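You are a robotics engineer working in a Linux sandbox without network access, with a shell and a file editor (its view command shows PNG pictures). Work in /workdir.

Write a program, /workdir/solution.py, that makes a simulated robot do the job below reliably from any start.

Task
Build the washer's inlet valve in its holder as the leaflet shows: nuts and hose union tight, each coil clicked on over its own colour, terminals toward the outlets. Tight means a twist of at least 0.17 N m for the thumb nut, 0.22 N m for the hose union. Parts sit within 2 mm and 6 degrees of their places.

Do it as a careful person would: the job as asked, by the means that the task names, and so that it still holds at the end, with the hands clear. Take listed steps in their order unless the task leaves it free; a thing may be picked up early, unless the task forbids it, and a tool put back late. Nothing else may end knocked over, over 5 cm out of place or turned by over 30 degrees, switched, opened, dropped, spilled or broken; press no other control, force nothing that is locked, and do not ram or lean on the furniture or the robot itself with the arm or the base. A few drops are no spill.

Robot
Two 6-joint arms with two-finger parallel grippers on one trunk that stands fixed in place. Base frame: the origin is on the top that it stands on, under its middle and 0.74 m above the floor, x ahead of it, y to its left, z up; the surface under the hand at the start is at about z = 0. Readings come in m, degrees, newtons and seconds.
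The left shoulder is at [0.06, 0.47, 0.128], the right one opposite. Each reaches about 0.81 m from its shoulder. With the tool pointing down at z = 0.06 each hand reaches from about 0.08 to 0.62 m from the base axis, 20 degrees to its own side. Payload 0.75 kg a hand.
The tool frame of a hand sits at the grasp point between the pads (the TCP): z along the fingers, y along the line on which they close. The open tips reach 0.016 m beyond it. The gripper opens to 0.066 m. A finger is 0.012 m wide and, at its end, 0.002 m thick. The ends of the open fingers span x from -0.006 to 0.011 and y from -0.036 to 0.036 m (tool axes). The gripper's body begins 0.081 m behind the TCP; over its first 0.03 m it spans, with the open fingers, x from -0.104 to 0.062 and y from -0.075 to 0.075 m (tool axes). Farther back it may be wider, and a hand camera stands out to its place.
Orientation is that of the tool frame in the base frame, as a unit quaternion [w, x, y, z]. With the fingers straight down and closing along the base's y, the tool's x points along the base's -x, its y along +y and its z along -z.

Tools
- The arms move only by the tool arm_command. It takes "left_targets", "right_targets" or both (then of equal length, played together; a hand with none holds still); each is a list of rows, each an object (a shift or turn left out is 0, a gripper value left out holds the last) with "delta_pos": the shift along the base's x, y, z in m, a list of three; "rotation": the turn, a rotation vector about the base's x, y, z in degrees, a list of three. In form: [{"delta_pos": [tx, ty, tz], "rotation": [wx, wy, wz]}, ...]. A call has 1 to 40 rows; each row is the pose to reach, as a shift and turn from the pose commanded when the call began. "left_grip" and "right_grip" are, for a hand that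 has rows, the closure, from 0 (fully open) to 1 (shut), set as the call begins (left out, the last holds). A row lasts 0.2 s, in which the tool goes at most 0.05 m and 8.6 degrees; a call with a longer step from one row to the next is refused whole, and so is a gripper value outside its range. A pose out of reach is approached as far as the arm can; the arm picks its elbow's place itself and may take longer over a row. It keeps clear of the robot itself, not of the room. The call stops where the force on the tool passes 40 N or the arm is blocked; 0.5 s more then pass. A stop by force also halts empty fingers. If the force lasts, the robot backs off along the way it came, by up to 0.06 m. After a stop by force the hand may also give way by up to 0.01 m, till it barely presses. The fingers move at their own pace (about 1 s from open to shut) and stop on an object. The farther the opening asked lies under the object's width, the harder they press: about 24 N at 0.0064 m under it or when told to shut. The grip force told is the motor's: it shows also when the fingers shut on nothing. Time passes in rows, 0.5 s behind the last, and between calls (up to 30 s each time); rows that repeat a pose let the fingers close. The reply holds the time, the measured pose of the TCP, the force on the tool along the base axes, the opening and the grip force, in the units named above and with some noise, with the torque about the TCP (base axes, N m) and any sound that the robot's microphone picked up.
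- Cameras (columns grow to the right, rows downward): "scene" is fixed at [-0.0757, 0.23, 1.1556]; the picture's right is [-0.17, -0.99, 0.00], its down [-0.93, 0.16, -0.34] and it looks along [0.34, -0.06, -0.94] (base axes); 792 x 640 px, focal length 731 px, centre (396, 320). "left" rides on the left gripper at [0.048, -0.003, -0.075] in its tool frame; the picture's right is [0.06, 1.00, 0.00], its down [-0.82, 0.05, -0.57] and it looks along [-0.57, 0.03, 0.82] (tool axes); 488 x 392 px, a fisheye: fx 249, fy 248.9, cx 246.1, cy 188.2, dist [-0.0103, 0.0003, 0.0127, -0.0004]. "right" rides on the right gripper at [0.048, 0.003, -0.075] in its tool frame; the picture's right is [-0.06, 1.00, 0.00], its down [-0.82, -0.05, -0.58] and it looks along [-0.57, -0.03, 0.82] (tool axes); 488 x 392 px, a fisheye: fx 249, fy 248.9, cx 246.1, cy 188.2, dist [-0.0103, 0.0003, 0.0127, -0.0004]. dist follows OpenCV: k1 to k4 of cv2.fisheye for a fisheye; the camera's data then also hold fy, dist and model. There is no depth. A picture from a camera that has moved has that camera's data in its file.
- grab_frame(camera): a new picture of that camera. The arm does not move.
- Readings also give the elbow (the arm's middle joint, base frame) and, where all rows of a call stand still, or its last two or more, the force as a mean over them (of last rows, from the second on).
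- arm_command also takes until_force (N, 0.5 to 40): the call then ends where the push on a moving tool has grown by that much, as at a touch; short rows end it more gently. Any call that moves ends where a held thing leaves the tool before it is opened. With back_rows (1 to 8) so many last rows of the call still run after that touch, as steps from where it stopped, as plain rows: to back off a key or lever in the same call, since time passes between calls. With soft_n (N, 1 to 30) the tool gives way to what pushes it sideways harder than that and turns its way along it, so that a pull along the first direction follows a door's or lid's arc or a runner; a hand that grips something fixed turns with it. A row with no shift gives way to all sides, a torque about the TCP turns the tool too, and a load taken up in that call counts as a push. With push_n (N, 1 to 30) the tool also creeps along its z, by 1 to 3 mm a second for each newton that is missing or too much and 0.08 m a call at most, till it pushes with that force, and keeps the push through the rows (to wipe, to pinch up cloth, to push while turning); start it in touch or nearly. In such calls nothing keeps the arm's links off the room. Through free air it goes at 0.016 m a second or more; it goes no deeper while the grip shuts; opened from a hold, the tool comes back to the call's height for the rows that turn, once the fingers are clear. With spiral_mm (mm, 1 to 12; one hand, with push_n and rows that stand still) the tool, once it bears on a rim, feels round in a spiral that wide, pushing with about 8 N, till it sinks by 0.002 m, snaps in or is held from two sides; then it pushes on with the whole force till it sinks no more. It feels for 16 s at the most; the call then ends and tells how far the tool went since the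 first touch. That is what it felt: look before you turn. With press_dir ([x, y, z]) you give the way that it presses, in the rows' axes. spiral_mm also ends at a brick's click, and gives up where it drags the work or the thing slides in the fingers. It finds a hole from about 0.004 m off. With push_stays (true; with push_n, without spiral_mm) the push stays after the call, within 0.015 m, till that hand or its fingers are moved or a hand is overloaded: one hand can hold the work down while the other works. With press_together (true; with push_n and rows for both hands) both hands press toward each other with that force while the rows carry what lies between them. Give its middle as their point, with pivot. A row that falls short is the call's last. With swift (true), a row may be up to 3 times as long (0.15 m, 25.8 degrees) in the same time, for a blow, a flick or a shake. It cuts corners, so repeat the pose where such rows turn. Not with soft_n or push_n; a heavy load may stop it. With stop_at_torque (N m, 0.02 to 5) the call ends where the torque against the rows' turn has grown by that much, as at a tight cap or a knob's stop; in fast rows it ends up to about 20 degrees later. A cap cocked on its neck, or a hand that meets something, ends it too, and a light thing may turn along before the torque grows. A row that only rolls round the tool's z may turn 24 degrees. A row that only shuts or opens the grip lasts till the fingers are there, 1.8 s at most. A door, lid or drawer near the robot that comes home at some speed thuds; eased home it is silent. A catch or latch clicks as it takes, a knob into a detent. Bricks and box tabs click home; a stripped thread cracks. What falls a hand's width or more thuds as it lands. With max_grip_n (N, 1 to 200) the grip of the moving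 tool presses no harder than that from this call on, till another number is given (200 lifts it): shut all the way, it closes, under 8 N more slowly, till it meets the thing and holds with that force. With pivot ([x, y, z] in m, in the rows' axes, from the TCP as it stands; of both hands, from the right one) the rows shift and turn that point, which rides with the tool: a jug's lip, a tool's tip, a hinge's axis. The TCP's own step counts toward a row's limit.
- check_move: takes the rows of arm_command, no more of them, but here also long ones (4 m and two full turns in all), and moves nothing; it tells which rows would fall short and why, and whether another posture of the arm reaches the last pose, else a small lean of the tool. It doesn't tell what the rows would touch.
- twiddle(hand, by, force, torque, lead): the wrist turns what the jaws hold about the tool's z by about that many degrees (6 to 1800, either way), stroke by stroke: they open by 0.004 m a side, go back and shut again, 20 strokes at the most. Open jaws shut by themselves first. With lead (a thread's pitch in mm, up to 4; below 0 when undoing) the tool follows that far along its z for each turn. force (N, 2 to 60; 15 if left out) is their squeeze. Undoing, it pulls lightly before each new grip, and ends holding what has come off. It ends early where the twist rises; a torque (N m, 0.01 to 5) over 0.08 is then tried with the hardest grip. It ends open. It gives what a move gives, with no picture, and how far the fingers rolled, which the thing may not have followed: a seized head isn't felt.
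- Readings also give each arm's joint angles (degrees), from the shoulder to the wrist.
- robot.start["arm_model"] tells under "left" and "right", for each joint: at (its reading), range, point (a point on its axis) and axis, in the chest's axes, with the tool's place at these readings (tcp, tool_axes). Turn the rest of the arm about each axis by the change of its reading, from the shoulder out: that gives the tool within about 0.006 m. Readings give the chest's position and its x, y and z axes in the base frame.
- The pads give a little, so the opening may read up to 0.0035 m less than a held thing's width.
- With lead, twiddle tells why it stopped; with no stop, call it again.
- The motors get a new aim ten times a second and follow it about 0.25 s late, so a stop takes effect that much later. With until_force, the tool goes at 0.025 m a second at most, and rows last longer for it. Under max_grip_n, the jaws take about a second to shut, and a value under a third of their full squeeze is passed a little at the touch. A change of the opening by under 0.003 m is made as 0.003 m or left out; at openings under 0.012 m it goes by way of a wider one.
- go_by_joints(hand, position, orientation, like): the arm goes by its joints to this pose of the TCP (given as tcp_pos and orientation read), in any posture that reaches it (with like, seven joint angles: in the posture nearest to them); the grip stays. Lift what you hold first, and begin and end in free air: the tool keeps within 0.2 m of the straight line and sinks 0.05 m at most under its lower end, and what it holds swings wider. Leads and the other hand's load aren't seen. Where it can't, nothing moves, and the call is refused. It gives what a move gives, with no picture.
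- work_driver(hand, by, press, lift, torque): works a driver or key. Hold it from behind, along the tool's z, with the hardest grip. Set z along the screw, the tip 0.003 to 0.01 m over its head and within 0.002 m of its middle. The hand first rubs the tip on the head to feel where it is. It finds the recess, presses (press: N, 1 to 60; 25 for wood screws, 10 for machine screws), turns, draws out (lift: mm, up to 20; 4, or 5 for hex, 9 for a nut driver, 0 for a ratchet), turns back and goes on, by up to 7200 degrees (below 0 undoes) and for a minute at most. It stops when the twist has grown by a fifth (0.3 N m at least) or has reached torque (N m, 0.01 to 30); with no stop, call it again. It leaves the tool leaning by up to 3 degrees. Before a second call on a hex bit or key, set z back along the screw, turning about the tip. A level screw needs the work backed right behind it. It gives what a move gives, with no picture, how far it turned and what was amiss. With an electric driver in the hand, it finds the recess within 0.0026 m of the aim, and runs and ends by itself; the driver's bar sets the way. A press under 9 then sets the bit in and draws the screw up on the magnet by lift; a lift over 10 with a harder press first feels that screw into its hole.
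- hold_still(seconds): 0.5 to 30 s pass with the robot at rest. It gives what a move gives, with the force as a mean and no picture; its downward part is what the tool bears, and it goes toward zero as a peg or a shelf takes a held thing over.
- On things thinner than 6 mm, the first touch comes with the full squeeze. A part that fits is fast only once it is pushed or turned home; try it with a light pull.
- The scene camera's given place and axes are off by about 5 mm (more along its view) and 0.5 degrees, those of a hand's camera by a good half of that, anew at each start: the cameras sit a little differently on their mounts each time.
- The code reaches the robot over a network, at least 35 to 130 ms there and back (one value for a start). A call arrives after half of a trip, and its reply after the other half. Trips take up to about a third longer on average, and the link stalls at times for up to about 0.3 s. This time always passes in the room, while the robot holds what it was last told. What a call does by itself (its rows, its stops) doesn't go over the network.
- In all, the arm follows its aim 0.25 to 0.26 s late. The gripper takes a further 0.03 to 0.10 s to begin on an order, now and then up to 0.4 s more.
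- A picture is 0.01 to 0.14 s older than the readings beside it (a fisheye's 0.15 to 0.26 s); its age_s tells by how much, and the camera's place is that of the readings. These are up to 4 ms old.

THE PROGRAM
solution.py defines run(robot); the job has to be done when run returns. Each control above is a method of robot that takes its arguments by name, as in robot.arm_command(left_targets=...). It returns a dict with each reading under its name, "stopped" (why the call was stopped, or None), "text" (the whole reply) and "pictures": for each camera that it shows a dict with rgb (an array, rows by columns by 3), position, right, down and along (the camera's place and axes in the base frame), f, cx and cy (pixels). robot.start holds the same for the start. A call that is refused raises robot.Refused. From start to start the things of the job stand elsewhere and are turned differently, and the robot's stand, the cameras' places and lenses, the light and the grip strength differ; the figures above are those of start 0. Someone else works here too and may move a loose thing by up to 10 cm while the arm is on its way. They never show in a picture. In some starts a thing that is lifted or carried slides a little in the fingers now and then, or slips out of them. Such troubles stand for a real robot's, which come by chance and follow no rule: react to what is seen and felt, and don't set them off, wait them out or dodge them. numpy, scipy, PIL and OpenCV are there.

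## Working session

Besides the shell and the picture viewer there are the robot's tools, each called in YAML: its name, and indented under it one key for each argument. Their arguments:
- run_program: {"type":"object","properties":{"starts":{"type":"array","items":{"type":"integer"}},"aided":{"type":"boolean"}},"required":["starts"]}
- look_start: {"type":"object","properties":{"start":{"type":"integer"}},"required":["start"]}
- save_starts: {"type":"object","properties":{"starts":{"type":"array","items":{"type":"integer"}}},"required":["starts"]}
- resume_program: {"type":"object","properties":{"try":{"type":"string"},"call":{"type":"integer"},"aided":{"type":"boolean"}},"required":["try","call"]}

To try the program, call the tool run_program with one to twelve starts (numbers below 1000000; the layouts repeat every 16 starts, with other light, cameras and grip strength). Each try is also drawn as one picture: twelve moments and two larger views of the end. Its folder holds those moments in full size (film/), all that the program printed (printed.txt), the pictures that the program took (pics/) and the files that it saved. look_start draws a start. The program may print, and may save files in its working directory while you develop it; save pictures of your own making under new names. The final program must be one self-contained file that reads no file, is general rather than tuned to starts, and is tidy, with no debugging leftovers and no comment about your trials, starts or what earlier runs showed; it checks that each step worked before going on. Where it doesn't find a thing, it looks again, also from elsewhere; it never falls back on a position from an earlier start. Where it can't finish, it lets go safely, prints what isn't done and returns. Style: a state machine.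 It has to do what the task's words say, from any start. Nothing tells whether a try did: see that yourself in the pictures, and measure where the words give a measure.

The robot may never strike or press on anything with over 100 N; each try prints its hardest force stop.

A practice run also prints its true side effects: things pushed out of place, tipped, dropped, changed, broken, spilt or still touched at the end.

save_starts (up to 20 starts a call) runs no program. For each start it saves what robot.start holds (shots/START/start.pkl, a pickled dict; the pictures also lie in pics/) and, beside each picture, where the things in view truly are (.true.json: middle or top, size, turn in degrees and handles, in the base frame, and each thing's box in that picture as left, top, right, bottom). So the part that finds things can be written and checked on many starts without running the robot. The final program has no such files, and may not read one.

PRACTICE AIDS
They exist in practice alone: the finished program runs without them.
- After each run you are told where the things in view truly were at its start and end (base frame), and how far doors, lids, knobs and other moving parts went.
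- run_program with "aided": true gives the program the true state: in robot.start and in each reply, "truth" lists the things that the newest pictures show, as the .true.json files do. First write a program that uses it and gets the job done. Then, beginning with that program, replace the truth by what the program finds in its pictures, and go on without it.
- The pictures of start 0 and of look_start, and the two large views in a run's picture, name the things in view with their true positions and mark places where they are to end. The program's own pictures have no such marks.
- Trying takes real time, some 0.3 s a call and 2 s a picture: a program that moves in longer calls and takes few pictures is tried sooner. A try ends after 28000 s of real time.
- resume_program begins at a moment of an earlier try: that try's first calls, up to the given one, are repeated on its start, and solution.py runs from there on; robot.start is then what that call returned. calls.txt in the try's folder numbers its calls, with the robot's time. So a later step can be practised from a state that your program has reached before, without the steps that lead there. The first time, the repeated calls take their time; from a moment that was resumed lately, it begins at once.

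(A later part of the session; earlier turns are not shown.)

resume_program:
  try: "015_start17"
  call: 605

```text
start 17: the program ran to its end; ended at 1346 s after 123 calls; force stops 0; side effects: none; picture: runs/016_start17/film.png
truly, at the start (base frame, m): valve body middle [0.459, 0.303, 0.024], turned -87.0 degrees; diaphragm middle [0.278, 0.252, 0.008], turned -128.0 degrees; plunger middle [0.124, -0.069, 0.02], turned -84.0 degrees; guide tube middle [0.363, 0.253, 0.021], turned -96.0 degrees; diaphragm middle [0.207, 0.215, 0.008], turned -105.0 degrees; plunger middle [0.128, -0.109, 0.02], turned -84.0 degrees; guide tube middle [0.352, 0.307, 0.021], turned -86.0 degrees; diaphragm middle [0.146, 0.367, 0.008], turned -70.0 degrees; plunger middle [0.133, -0.148, 0.02], turned -84.0 degrees; guide tube middle [0.338, 0.386, 0.021], turned -91.0 degrees; clamp plate middle [0.491, -0.103, 0.016], turned -88.0 degrees; inlet strainer middle [0.215, 0.439, 0.014], turned -122.0 degrees; seal ring middle [0.138, -0.195, 0.025], turned -84.0 degrees; red coil middle [0.277, -0.262, 0.013], turned -107.0 degrees; yellow coil middle [0.284, -0.09, 0.013], turned -109.0 degrees; green coil middle [0.233, -0.17, 0.013], turned -69.0 degrees
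truly, at the end (base frame, m): valve body middle [0.308, 0.079, 0.036], turned -90.0 degrees; guide tube middle [0.289, 0.119, 0.052], turned -71.0 degrees; guide tube middle [0.289, 0.079, 0.052], turned -85.0 degrees; guide tube middle [0.289, 0.04, 0.052], turned -105.0 degrees; clamp plate middle [0.289, 0.08, 0.042], turned -90.0 degrees; inlet strainer middle [0.215, 0.439, 0.014], turned -122.0 degrees; seal ring middle [0.138, -0.195, 0.025], turned -84.0 degrees; red coil middle [0.277, -0.262, 0.013], turned -107.0 degrees; yellow coil middle [0.284, -0.09, 0.013], turned -109.0 degrees; green coil middle [0.233, -0.17, 0.013], turned -69.0 degrees; thumb nut middle [0.289, 0.159, 0.057], turned -131.0 degrees; thumb nut middle [0.289, -0.001, 0.056], turned -33.0 degrees; hose union middle [0.369, -0.221, 0.021], turned -126.0 degrees; plunger block middle [0.131, -0.133, 0.013], turned -84.0 degrees; plate rest middle [0.488, -0.103, 0.007], turned -88.0 degrees; leaflet middle [0.644, 0.444, 0.133], turned -90.0 degrees
nal [-0.2 0.3 0.4 | 0.3 0.1 -0.2]
649/998 in hand 0.78 0.0208 [-0.3 0.0 0.4 | 0.0 -0.4 0.0]
652/1003 in hand 0.65 0.0208 [-0.2 0.1 0.5 | 0.0 -0.2 -0.0]
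652/1003 body 0.63 [-0.3 0.3 -0.0 | -0.0 0.0 0.1]
658/1011 hover 5 [0.3 -0.7 17.7 | -0.3 -0.2 -0.2]
661/1016 dip [0.2 -0.2 11.7 | 0.3 0.2 -0.1] [-0.2, 0.3, 1.3]
662/1018 down 0.007 [0.9 -0.4 5.7 | 0.1 -0.1 -0.1] [-0.1, 0.3, 5.0]
663/1020 down 0.007 [1.6 -1.0 4.1 | -0.3 -0.4 0.1] [-4.6, 5.6, 9.6]
664/1022 down 0.007 [2.0 -1.4 3.1 | -0.6 -0.6 -0.1] [-1.6, 1.5, 11.6]
665/1024 down 0.01 [2.5 -2.1 0.2 | -0.9 -0.7 0.1] [-2.0, 3.4, 10.2]
666/1026 down 0.01 [2.5 -2.2 -0.3 | -0.9 -0.7 -0.1] [-2.7, 2.0, 10.8]
668/1083 twiddle [-0.0 -3.0 21.9 | 0.7 -1.5 -94.0] ['time_s: 1083.0', 'stopped: the force on the tool changed by as much as was asked; the commanded pose is now the measured one', 'fingers rolled: 161.0', 'strokes: 3']
670/1084 in hand 0.11 0.066 [-0.3 0.0 -0.3 | 0.0 -0.0 -0.0]
676/1092 placed thumb nut [300.1 160.3  46.1] y-44.9 s0.43 [-0.6 -0.2 1.9 | -0.4 -0.1 -0.0]
676/1092 == right thumb nut right 0.64  [0.3  0.   0.04] 60.11 [ 0. -0.  0.]
680/1105 look thumb nut [ 374.  -159.5    0. ] y75.0 s0.69 off [0.2 0.3 -0.0 | 0.0 -0.0 -0.0]
687/1114 settled 6 [0.3 -0.0 0.3 | 0.0 -0.0 0.4]
690/1116 gripped 0.0211 24.50 thumb nut [ 374.1 -159.3   -0. ] y75.0 s0.72 held-nominal [0.1 0.2 0.4 | -0.1 0.1 0.5]
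693/1120 in hand 0.77 0.0211 [-0.7 -0.0 1.0 | -0.0 -0.9 -0.0]
696/1124 in hand 0.67 0.0211 [-0.5 -0.0 0.8 | -0.0 -0.6 -0.0]
696/1124 body 0.46 [0.5 -0.1 -0.0 | 0.0 0.0 -0.1]
710/1142 hover 13 [0.1 0.5 18.0 | 0.2 -0.1 0.2]
711/1143 dip [-0.5 -0.6 11.4 | -0.4 0.2 0.3] [0.8, 2.6, -0.5]
712/1145 down 0.007 [-0.2 0.3 6.0 | 0.1 -0.0 -0.1] [-0.1, -0.6, 2.2]
713/1147 down 0.007 [0.3 1.0 5.8 | 0.7 -0.3 -0.0] [-1.1, -0.9, 6.1]
714/1149 down 0.01 [0.5 1.5 6.1 | 0.8 -0.4 -0.0] [0.7, 0.2, 12.8]
715/1151 down 0.013 [0.9 2.2 4.2 | 1.2 -0.6 -0.1] [-3.9, -8.9, 6.5]
716/1153 down 0.013 [1.2 2.3 2.9 | 1.2 -0.7 0.1] [1.9, 1.4, 9.8]
718/1215 twiddle [0.5 -1.7 7.2 | 0.9 -0.6 1.2] ['time_s: 1214.7', 'fingers rolled: 303.0', 'strokes: 7']
719/1289 twiddle [-2.1 -0.1 -2.9 | 1.3 0.8 2.3] ['time_s: 1288.8', 'fingers rolled: 234.0', 'strokes: 3']
720/1337 twiddle [-0.8 -1.6 -0.5 | 1.1 0.8 1.9] ['time_s: 1337.2', 'fingers rolled: 140.0', 'strokes: 5', 'stopped: the arm has no room for the strokes']
722/1338 in hand 0.48 0.0209 [-0.3 0.0 -1.8 | 0.0 -0.4 0.0]
728/1346 placed thumb nut [301.4   0.2  43.7] y60.0 s0.19 [0.0 -0.2 -0.4 | -0.1 -0.2 0.0]
```

```bash
cd /workdir && ls && wc -l src/*.py exp/rec.py
```

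```text
__pycache__
an5.py
ba.py
ba10.pkl
cal0.pkl
cal10.pkl
ck.py
close.pkl
dev.py
ef.py
ef2.py
ef3.py
ef4.py
errfit.py
exp
geo.py
gm.py
kin.py
mk.sh
mont.py
mount0.pkl
off.py
pics
plot.py
rm.py
runs
sfm.py
sfm0.pkl
sfm1.pkl
shots
show.py
solution.py
src
start0
sv.py
t.py
t2.py
t3.py
v
   75 src/a_head.py
  110 src/b_shapes.py
   77 src/c_view.py
  270 src/d_arm.py
  142 src/e_calib.py
   93 src/f_kinds.py
  144 src/g_see.py
  129 src/h_room.py
   37 src/i_steps.py
   34 src/j_find.py
  249 src/k_job.py
    4 src/z_run.py
   67 exp/rec.py
 1431 total
```

```bash
cd /workdir && cat src/a_head.py src/b_shapes.py src/c_view.py src/d_arm.py
```

```text
"""Builds the washer's inlet valve in its holder."""
import copy
from functools import cached_property

import cv2
import numpy as np
from scipy.spatial.transform import Rotation

MM = 1e-3
DEG = np.pi / 180
EX, EY, EZ = np.eye(3)


# ---------------------------------------------------------------- geometry

def turn(vector):
    """Rotation matrix of a rotation vector in radians."""
    return cv2.Rodrigues(np.asarray(vector, float))[0]


def turn_vector(matrix):
    return Rotation.from_matrix(matrix).as_rotvec()


def squared_up(matrix):
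    u, _, v = np.linalg.svd(matrix)
    return u @ v


def unit(vector):
    return vector / np.linalg.norm(vector, axis=-1, keepdims=True)


def wrapped(angle, period=2 * np.pi):
    return (angle + period / 2) % period - period / 2


class Pose:
    """A place and its axes; a @ b chains poses, a(points) maps points out of the frame."""

    def __init__(self, p=(0, 0, 0), R=None):
        self.p = np.array(p, float)
        self.R = np.eye(3) if R is None else np.array(R, float)

    def __matmul__(self, other):
        return Pose(self.p + self.R @ other.p, self.R @ other.R)

    def __call__(self, points):
        return np.asarray(points) @ self.R.T + self.p

    @property
    def inverse(self):
        return Pose(-self.R.T @ self.p, self.R.T)

    @property
    def yaw(self):
        return np.arctan2(self.R[1, 0], self.R[0, 0])

    @property
    def tilt(self):
        return np.arccos(np.clip(self.R[2, 2], -1, 1))

    def moved(self, shift=(0, 0, 0), rotation=(0, 0, 0)):
        """Shifted, and turned about its own origin, along the outer axes."""
        return Pose(self.p + shift, turn(rotation) @ self.R)

    def raised(self, height):
        return Pose(self.p + height * EZ, self.R)

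    def way_to(self, other):
        return np.r_[other.p - self.p, turn_vector(other.R @ self.R.T)]


def upright(x, y, z=0.0, yaw=0.0):
    return Pose((x, y, z), turn(yaw * EZ))


# ---------------------------------------------------------------- shapes (given in mm)

class Ring:
    """A level circle that hides nothing, such as the rim of a hole."""

    def __init__(self, radius, z, x=0.0, y=0.0):
        self.radius, self.centre = radius * MM, np.array([x, y, z]) * MM

    def edges(self, eye, step):
        return circle_points(self.centre, self.radius, EX, EY, step)

    def hides(self, eye, points):
        return np.zeros(len(points), bool)

    def distance(self, points):
        return np.full(len(points), np.inf)


class Box:
    """A block, with its upright edges rounded off by corner; rims names the faces that show level edges."""

    def __init__(self, xs, ys, zs, corner=0.0, rims=(0, 1)):
        self.low, self.high = np.sort(np.array([xs, ys, zs]) * MM, axis=1).T
        self.corner, self.rims = corner * MM, rims

    def edges(self, eye, step):
        (x0, y0, z0), (x1, y1, z1), trim = self.low, self.high, self.corner
        ends = [] if trim else [((x, y, z0), (x, y, z1)) for x in (x0, x1) for y in (y0, y1)]
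        for z in np.array([z0, z1])[list(self.rims)]:
            ends += [((x0 + trim, y, z), (x1 - trim, y, z)) for y in (y0, y1)]
            ends += [((x, y0 + trim, z), (x, y1 - trim, z)) for x in (x0, x1)]
        return joined([line_points(np.array(start), np.array(end), step) for start, end in ends])

    def hides(self, eye, points):
        ray = points - eye + 1e-12
        a, b = (self.low + SKIN - eye) / ray, (self.high - SKIN - eye) / ray
        enter, leave = np.minimum(a, b).max(1), np.maximum(a, b).min(1)
        return (enter < leave) & (enter < 1) & (leave > 0)

    def distance(self, points):
        return signed_distance(np.maximum(self.low - points, points - self.high))


class Rod:
    """A cylinder along z (or along y, at height y then); rims names the ends that show an edge."""

    def __init__(self, radius, span, x=0.0, y=0.0, rims=(0, 1), along_y=False, sides=True):
        self.radius, self.span, self.rims, self.sides = radius * MM, np.array(span) * MM, rims, sides
        self.u, self.v, self.axis = (EX, EZ, EY) if along_y else (EX, EY, EZ)
        self.foot = (x * self.u + y * self.v) * MM

    def edges(self, eye, step):
        found = [circle_points(self.foot + self.span[i] * self.axis, self.radius, self.u, self.v, step)
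                 for i in self.rims]
        a, b = (eye - self.foot) @ self.u, (eye - self.foot) @ self.v
        if self.sides and np.hypot(a, b) > 1.5 * self.radius:
            spread = np.arccos(self.radius / np.hypot(a, b))
            for angle in np.arctan2(b, a) + np.array([-spread, spread]):
                side = self.foot + self.radius * (np.cos(angle) * self.u + np.sin(angle) * self.v)
                found.append(line_points(side + self.span[0] * self.axis, side + self.span[1] * self.axis, step))
        return joined(found)

    def hides(self, eye, points):
        axes = np.array([self.u, self.v, self.axis]).T
        start, ray = (eye - self.foot) @ axes, (points - eye) @ axes + 1e-12
        a, b = (ray[:, :2] ** 2).sum(1), ray[:, :2] @ start[:2]
        root = b * b - a * (start[:2] @ start[:2] - (self.radius - SKIN) ** 2)
        half = np.sqrt(np.maximum(root, 0))
        low, high = (self.span.min() + SKIN - start[2]) / ray[:, 2], (self.span.max() - SKIN - start[2]) / ray[:, 2]
        enter = np.maximum((-b - half) / a, np.minimum(low, high))
        leave = np.minimum((-b + half) / a, np.maximum(low, high))
        return (root > 0) & (enter < leave) & (enter < 1) & (leave > 0)

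    def distance(self, points):
        u, v, along = np.array([self.u, self.v, self.axis]) @ (points - self.foot).T
        return signed_distance(np.c_[np.hypot(u, v) - self.radius, np.maximum(self.span[0] - along, along - self.span[1])])


SKIN = 0.05 * MM


def signed_distance(beyond):
    return np.linalg.norm(np.maximum(beyond, 0), axis=1) + np.minimum(beyond.max(1), 0)


def joined(pairs):
    pairs = list(pairs) + [(np.zeros((0, 3)), np.zeros((0, 3)))]
    return np.vstack([pair[0] for pair in pairs]), np.vstack([pair[1] for pair in pairs])


def line_points(start, end, step):
    count = max(1, int(np.linalg.norm(end - start) / step + 0.377))
    share = (np.arange(count)[:, None] + 0.5) / count
    return start + share * (end - start), np.tile(unit(end - start), (count, 1))


def circle_points(centre, radius, u, v, step):
    count = max(12, int(2 * np.pi * radius / step))
    angle = np.arange(count)[:, None] * 2 * np.pi / count
    return centre + radius * (np.cos(angle) * u + np.sin(angle) * v), np.cos(angle) * v - np.sin(angle) * u


def hidden(shape, eye, points):
    """Which points (in the shape's frame) the shape hides from the eye."""
    mask = np.zeros(len(points), bool)
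    for piece in shape:
        mask |= piece.hides(eye, points)
    return mask


# ---------------------------------------------------------------- pictures

def camera_pose(picture):
    return Pose(picture["position"], squared_up(np.array([picture["right"], picture["down"], picture["along"]]).T))


class Lens:
    """Maps between a fisheye's pixels and rays in the camera's frame."""

    def __init__(self, picture):
        self.focal = np.array([picture["f"], picture["fy"]])
        self.centre = np.array([picture["cx"], picture["cy"]])
        self.dist = [float(k) for k in picture["dist"]]

    def stretch(self, angle):
        k, t = self.dist, angle * angle
        return 1 + t * (k[0] + t * (k[1] + t * (k[2] + t * k[3])))

    def pixels(self, points):
        off = np.hypot(points[..., 0], points[..., 1]) + 1e-12
        angle = np.minimum(np.arctan2(off, points[..., 2]), 1.5)
        return points[..., :2] * (angle * self.stretch(angle) / off)[..., None] * self.focal + self.centre

    def rays(self, pixels):
        flat = (np.asarray(pixels, float) - self.centre) / self.focal
        off = np.linalg.norm(flat, axis=-1, keepdims=True) + 1e-12
        angle = off
        for _ in range(8):
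            angle = off / self.stretch(angle)
        return np.concatenate([flat * np.sin(angle) / off, np.cos(angle)], -1)


FINGER = ([(-0.6, 0, 16.5), (7.9, 0, 16.5), (7.9, 1.2, 16.5), (15.5, 23, -28), (15.5, 60, -28), (0, 70, -90),
           (-40, 0, -110), (-26.5, 6, -56), (-7, 0.3, -2)],
          [(27.5, 5.5, -46), (29.5, 21, -49), (27, 26, -56), (0, 50, -90), (0, 5.5, -90)])     # outlines, in mm


class View:
    """A picture of a hand's camera, with the arm's readings at that time."""

    def __init__(self, picture, arm):
        self.arm, self.joints, self.opening = arm, arm.joints, arm.opening
        self.lens, self.rgb = Lens(picture), picture["rgb"]
        self.place()

    def place(self):
        """Works out where the camera truly was, by the arm's present calibration."""
        self.tool = self.arm.chain.pose(self.joints)
        self.pose = self.tool @ self.arm.mount
        self.__dict__.pop("clear", None)

    @cached_property
    def image(self):
        return cv2.GaussianBlur(self.rgb.astype(np.float32), (0, 0), 0.6)

    @cached_property
    def clear(self):
        """1 where neither a finger nor the lens's rim hides the scene."""
        mask = np.zeros(self.rgb.shape[:2], np.uint8)
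        cv2.circle(mask, tuple(int(c) for c in self.lens.centre), int(1.04 * self.lens.focal[0]), 1, -1)
        for outline in FINGER:
            corners = np.array(outline) * MM + (0, self.opening / 2, 0)
            points = np.vstack([line_points(a, b, 3 * MM)[0] for a, b in zip(corners, np.roll(corners, -1, 0))])
            for side in (-1, 1):
                pixels = self.lens.pixels(self.arm.mount.inverse(points * (1, side, 1)))
                cv2.fillPoly(mask, [pixels.round().astype(np.int32)], 0)
        return cv2.erode(mask, np.ones((7, 7)), borderValue=0).astype(np.float32)

    def pixels(self, points):
        return self.lens.pixels((np.asarray(points) - self.pose.p) @ self.pose.R)


def sample(image, pixels, how=cv2.INTER_LINEAR):
    """An image's values at a table of pixels (rows by columns by 2)."""
    return cv2.remap(image, pixels.astype(np.float32), None, how)


# ---------------------------------------------------------------- arms

class Trouble(Exception):
    """A step did not work out."""


class OutOfReach(Trouble):
    pass


POINTING_DOWN = np.diag([-1.0, 1.0, -1.0])


def hand_axes(yaw, pitch=0.0):
    """Fingers down with the camera looking along the heading yaw; pitch swings the tips that way."""
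    return turn(yaw * EZ) @ turn(-pitch * EY) @ POINTING_DOWN


def heading_and_lean(axes):
    swing = np.cross(-EZ, axes[:, 2])
    lean = swing / np.sinc(np.arccos(np.clip(-axes[2, 2], -1, 1)) / np.pi)
    return Pose(R=turn(-lean) @ axes @ POINTING_DOWN).yaw, lean


def as_row(way):
    return {"delta_pos": way[:3].tolist(), "rotation": np.degrees(way[3:]).tolist()}


class Chain:
    """The kinematics of an arm's six moving joints."""

    def __init__(self, model, chest):
        self.used = [i for i, (low, high) in enumerate(model["range"]) if high > low]
        self.start = np.radians(model["at"])[self.used]
        self.limits = np.radians(model["range"])[self.used]
        self.points = chest(np.array(model["point"])[self.used])
        self.axes = unit(np.array(model["axis"], float)[self.used]) @ chest.R.T
        self.tool = chest @ Pose(model["tcp"], squared_up(np.array(model["tool_axes"]).T))

    def corrected(self, offsets, shift, lean):
        """The same arm with its joints reading low by offsets, and its foot shifted and leaning."""
        shoulder = Pose(self.points[1])
        foot = shoulder.moved(shift, lean) @ shoulder.inverse
        other = copy.copy(self)
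        other.start, other.points = self.start - offsets, foot(self.points)
        other.axes, other.tool = self.axes @ foot.R.T, foot @ self.tool
        return other

    def links(self, joints):
        moved, points, axes = Pose(), [], []
        for point, axis, angle in zip(self.points, self.axes, joints - self.start):
            points.append(moved(point))
            axes.append(moved.R @ axis)
            rotation = turn(axis * angle)
            moved = moved @ Pose(point - rotation @ point, rotation)
        return moved @ self.tool, np.array(points), np.array(axes)

    def pose(self, joints):
        return self.links(joints)[0]

    def jacobian(self, joints, held=Pose()):
        tool, points, axes = self.links(joints)
        pose = tool @ held
        return pose, np.vstack([np.cross(axes, pose.p - points).T, axes.T])

    def solve(self, goal, joints):
        for _ in range(25):
            pose, jacobian = self.jacobian(joints)
            way = pose.way_to(goal)
            if np.abs(way).max() < 1e-6:
                return joints
            step = np.linalg.solve(jacobian.T @ jacobian + 1e-7 * np.eye(6), jacobian.T @ way)
            joints = joints + step * min(1, 0.3 / np.abs(step).max())
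        raise OutOfReach("a pose is out of reach")


class Arm:
    """One arm. Poses are true ones: the joints' offsets and friction are allowed for here."""

    BAND = np.array([0.22, 0.62, 0.36, 0.28, 0.33, 0.28]) * DEG     # lead at which friction lets a joint go
    WIDEST = 0.066
    ELBOW = np.array([20, 165]) * DEG

    def __init__(self, robot, side):
        start = robot.start
        self.robot, self.side = robot, side
        chest = Pose(start["chest position"], np.array(start["chest axes"]).T)
        self.chain = self.told = Chain(start["arm_model"][side], chest)
        self.shoulder = self.told.points[1]
        self.wrist = self.told.tool.inverse(self.told.points[4]) * EZ       # in the tool's frame
        straight = np.r_[self.told.start[:2], self.ELBOW[0], self.told.start[3:]]
        self.stretch = np.linalg.norm(self.told.pose(straight)(self.wrist) - self.shoulder)
        self.read(start)
        self.mount = self.told_mount = self.pose.inverse @ camera_pose(start["pictures"][side])
        self.aim = self.joints.copy()       # joint angles of the commanded pose
        self.slack = np.zeros(6)            # aim less reading at which friction bears no load

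    def read(self, reply):
        """Takes the joint angles that agree best with all of the readings."""
        joints = np.radians(reply[self.side + "_joint angles"])[self.chain.used]
        w, x, y, z = reply[self.side + "_orientation"]
        told = Pose(reply[self.side + "_tcp_pos"], Rotation.from_quat([x, y, z, w]).as_matrix())
        pose, jacobian = self.told.jacobian(joints)
        weights = np.repeat([1 / (0.06 * MM), 1 / (0.06 * DEG)], 3)
        system = np.vstack([jacobian * weights[:, None], np.eye(6) / (0.035 * DEG)])
        self.joints = joints + np.linalg.lstsq(system, np.r_[pose.way_to(told) * weights, np.zeros(6)], rcond=None)[0]
        self.opening = reply[self.side + "_opening"]
        self.reply = reply

    @property
    def pose(self):
        return self.chain.pose(self.joints)

    def azimuth(self, point):
        return np.arctan2(point[1] - self.shoulder[1], point[0] - self.shoulder[0])

    def radius(self, point):
        return np.hypot(*(point[:2] - self.shoulder[:2]))

    def view(self):
        """A picture of the hand's camera, taken once the arm has come to rest."""
        self.wait()
        return View(self.robot.grab_frame(camera=self.side)["pictures"][self.side], self)

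    def grip(self, opening):
        """Brings the fingers to an opening, or onto what lies between them."""
        self.send([self.aim] * 2, opening)

    def wait(self, seconds=0.5):
        self.read(self.robot.hold_still(seconds=seconds))

    def send(self, aims, opening=None, **options):
        """Plays these joint aims as rows; tells whether they ran to their end."""
        for first in range(0, len(aims), 40):
            commanded = self.told.pose(self.aim)
            ways = [commanded.way_to(self.told.pose(aim)) for aim in aims[first:first + 40]]
            options[self.side + "_targets"] = [as_row(way) for way in ways]
            if opening is not None:
                options[self.side + "_grip"] = float(np.clip(1 - opening / self.WIDEST, 0, 1))
            self.read(self.robot.arm_command(**options))
            self.aim = aims[first + len(ways) - 1]
            if self.reply["stopped"] or "out of reach" in self.reply["text"]:
                self.aim = self.joints.copy()
                return False
        return True

    def polar(self, pose):
        heading, lean = heading_and_lean(pose.R)
        azimuth = self.azimuth(pose.p)
        return np.r_[self.radius(pose.p), azimuth, pose.p[2], wrapped(heading - azimuth), turn(-azimuth * EZ) @ lean]

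    def unpolar(self, values):
        radius, azimuth, z, heading = values[:4]
        swing = turn(azimuth * EZ)
        place = np.r_[(self.shoulder + radius * swing[:, 0])[:2], z]
        return Pose(place, swing @ turn(values[4:]) @ hand_axes(heading))

    def plan(self, goals, pace=0.035):
        """Joint readings, one a row, on a way round the shoulder through these poses."""
        joints, last, path = self.joints, self.pose, []
        for goal in goals:
            a, b = self.polar(last), self.polar(goal)
            length = np.linalg.norm([b[0] - a[0], max(a[0], b[0]) * (b[1] - a[1]), b[2] - a[2]])
            swing = abs(b[1] - a[1] + b[3] - a[3]) + np.linalg.norm(b[4:] - a[4:]) + 0.5 * abs(b[1] - a[1])
            count = int(max(length / pace, swing / (6.5 * DEG))) + 1
            for share in np.arange(1, count + 1) / count:
                joints = self.chain.solve(self.unpolar(a + share * (b - a)), joints)
                path.append(joints)
            last = goal
        if not self.allows(np.array(path), DEG):
            raise OutOfReach("a pose is beyond the joints' range")

    def posture(self, pose):
        """The joint readings at a pose, or None where it is out of reach."""
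        joints = self.chain.start
        if np.linalg.norm(pose(self.wrist) - self.shoulder) > self.stretch:
            return None
        a, b = self.polar(self.chain.pose(joints)), self.polar(pose)
        try:
            for share in (0.5, 1):
                joints = self.chain.solve(self.unpolar(a + share * (b - a)), joints)
        except OutOfReach:
            return None
        return joints if self.allows(joints, 6 * DEG) else None

    def allows(self, joints, margin):
        low, high = self.chain.limits.T.copy()
        low[2], high[2] = self.ELBOW
        return bool(((joints > low + margin) & (joints < high - margin)).all())

    def keeps_clear_of_itself(self, pose):
        """Asks the robot whether the arm can stand at a pose."""
        way = self.told.pose(self.aim).way_to(self.told.pose(self.posture(pose)))
        text = self.robot.check_move(**{self.side + "_targets": [as_row(way)]})["text"]
        return "no clear posture" not in text

    def move(self, *goals, pace=0.035, opening=None, free=True, **options):
        """Goes through these poses. free tells that nothing is touched, so that the slack can be learnt."""
        path = self.plan(goals, pace)
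        before = path[-2] if len(path) > 1 else self.joints
        path = np.vstack([path[:-1], before + np.outer([0.6, 0.88, 1], path[-1] - before)])
        recent = path - np.vstack([np.tile(self.joints, (4, 1)), path])[:len(path)]
        way = np.clip(recent / (0.15 * DEG), -1, 1)
        aims = path + self.slack + way * self.BAND
        rest = path[-1] + self.slack
        if not self.send(list(aims) + [aims[-1], rest], opening, **options):
            raise Trouble("the %s arm was stopped: %s" % (self.side, self.reply["stopped"]))
        if free:
            self.slack += 0.8 * (path[-1] - self.joints) * (np.abs(way[-1]) > 0.9)

    def nudge(self, change):
        """Shifts some joints by a little, while friction keeps the others where they are."""
        before, way = self.joints, np.sign(change)
        peak = before + change + self.slack + way * self.BAND / 2
        self.send([peak, peak, before + change + self.slack])
        short = way * (before + change - self.joints)
        stuck = way * (self.joints - before) < 0.025 * DEG
        self.slack += way * np.where(stuck, np.maximum(0.5 * short, 0) + 0.07 * DEG, 0.5 * short)

    def dipped(self, joints, depth):
        """The joint readings at which the shoulder alone has lowered the hand by depth."""
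        return joints - depth / self.chain.jacobian(joints)[1][2, 1] * np.eye(6)[1]

    def dip(self, depth):
        """Lowers the hand by the shoulder alone, so that the other joints keep their places; it presses but lightly."""
        goal = self.dipped(self.joints, depth)
        way, extra = np.sign(goal - self.joints), 0
        while True:
            short = way @ (goal - self.joints)
            peak = goal + self.slack + way * (self.BAND + extra)
            self.send([peak - way * short * share for share in (0.6, 0.3, 0, 0)] + [peak - way * self.BAND])
            short = way @ (goal - self.joints)
            extra += min(short, 0.4 * DEG)
            if short < 0.12 * DEG or extra > 1.1 * DEG:
                break
        if short < 0.12 * DEG:
            self.slack += way * extra

    def settle(self, goal, held=Pose(), side=0.3 * MM, height=1.0 * MM, tilt=0.6 * DEG, yaw=0.8 * DEG, tries=40):
        """Nudges till the frame held (in the tool's) lies that near the goal; tells whether it does."""
        tolerance = np.array([side, side, height, tilt, tilt, yaw])
        for attempt in range(tries):
            pose, jacobian = self.chain.jacobian(self.joints, held)
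            error = pose.way_to(goal) / tolerance
            if max(np.hypot(*error[:2]), abs(error[2]), np.hypot(*error[3:5]), abs(error[5])) < 1:
                self.tries = attempt  # DEV
                return True
            self.nudge(fewest_joints(jacobian / tolerance[:, None], error))
        self.tries = tries  # DEV
        return False


def fewest_joints(jacobian, error):
    """A small joint change that brings a scaled error well under one, moving as few joints as it can."""
    def best(chosen):
        part = jacobian[:, chosen]
        change = np.zeros(6)
        change[chosen] = np.linalg.solve(part.T @ part + np.eye(len(chosen)) / (2 * DEG) ** 2, part.T @ error)
        return np.linalg.norm(error - jacobian @ change), change

    chosen = list(range(6))
    while len(chosen) > 1:
        fewer = min(([j for j in chosen if j != drop] for drop in chosen), key=lambda rest: best(rest)[0])
        if best(fewer)[0] > 0.75:
            break
        chosen = fewer
    return best(chosen)[1]
```

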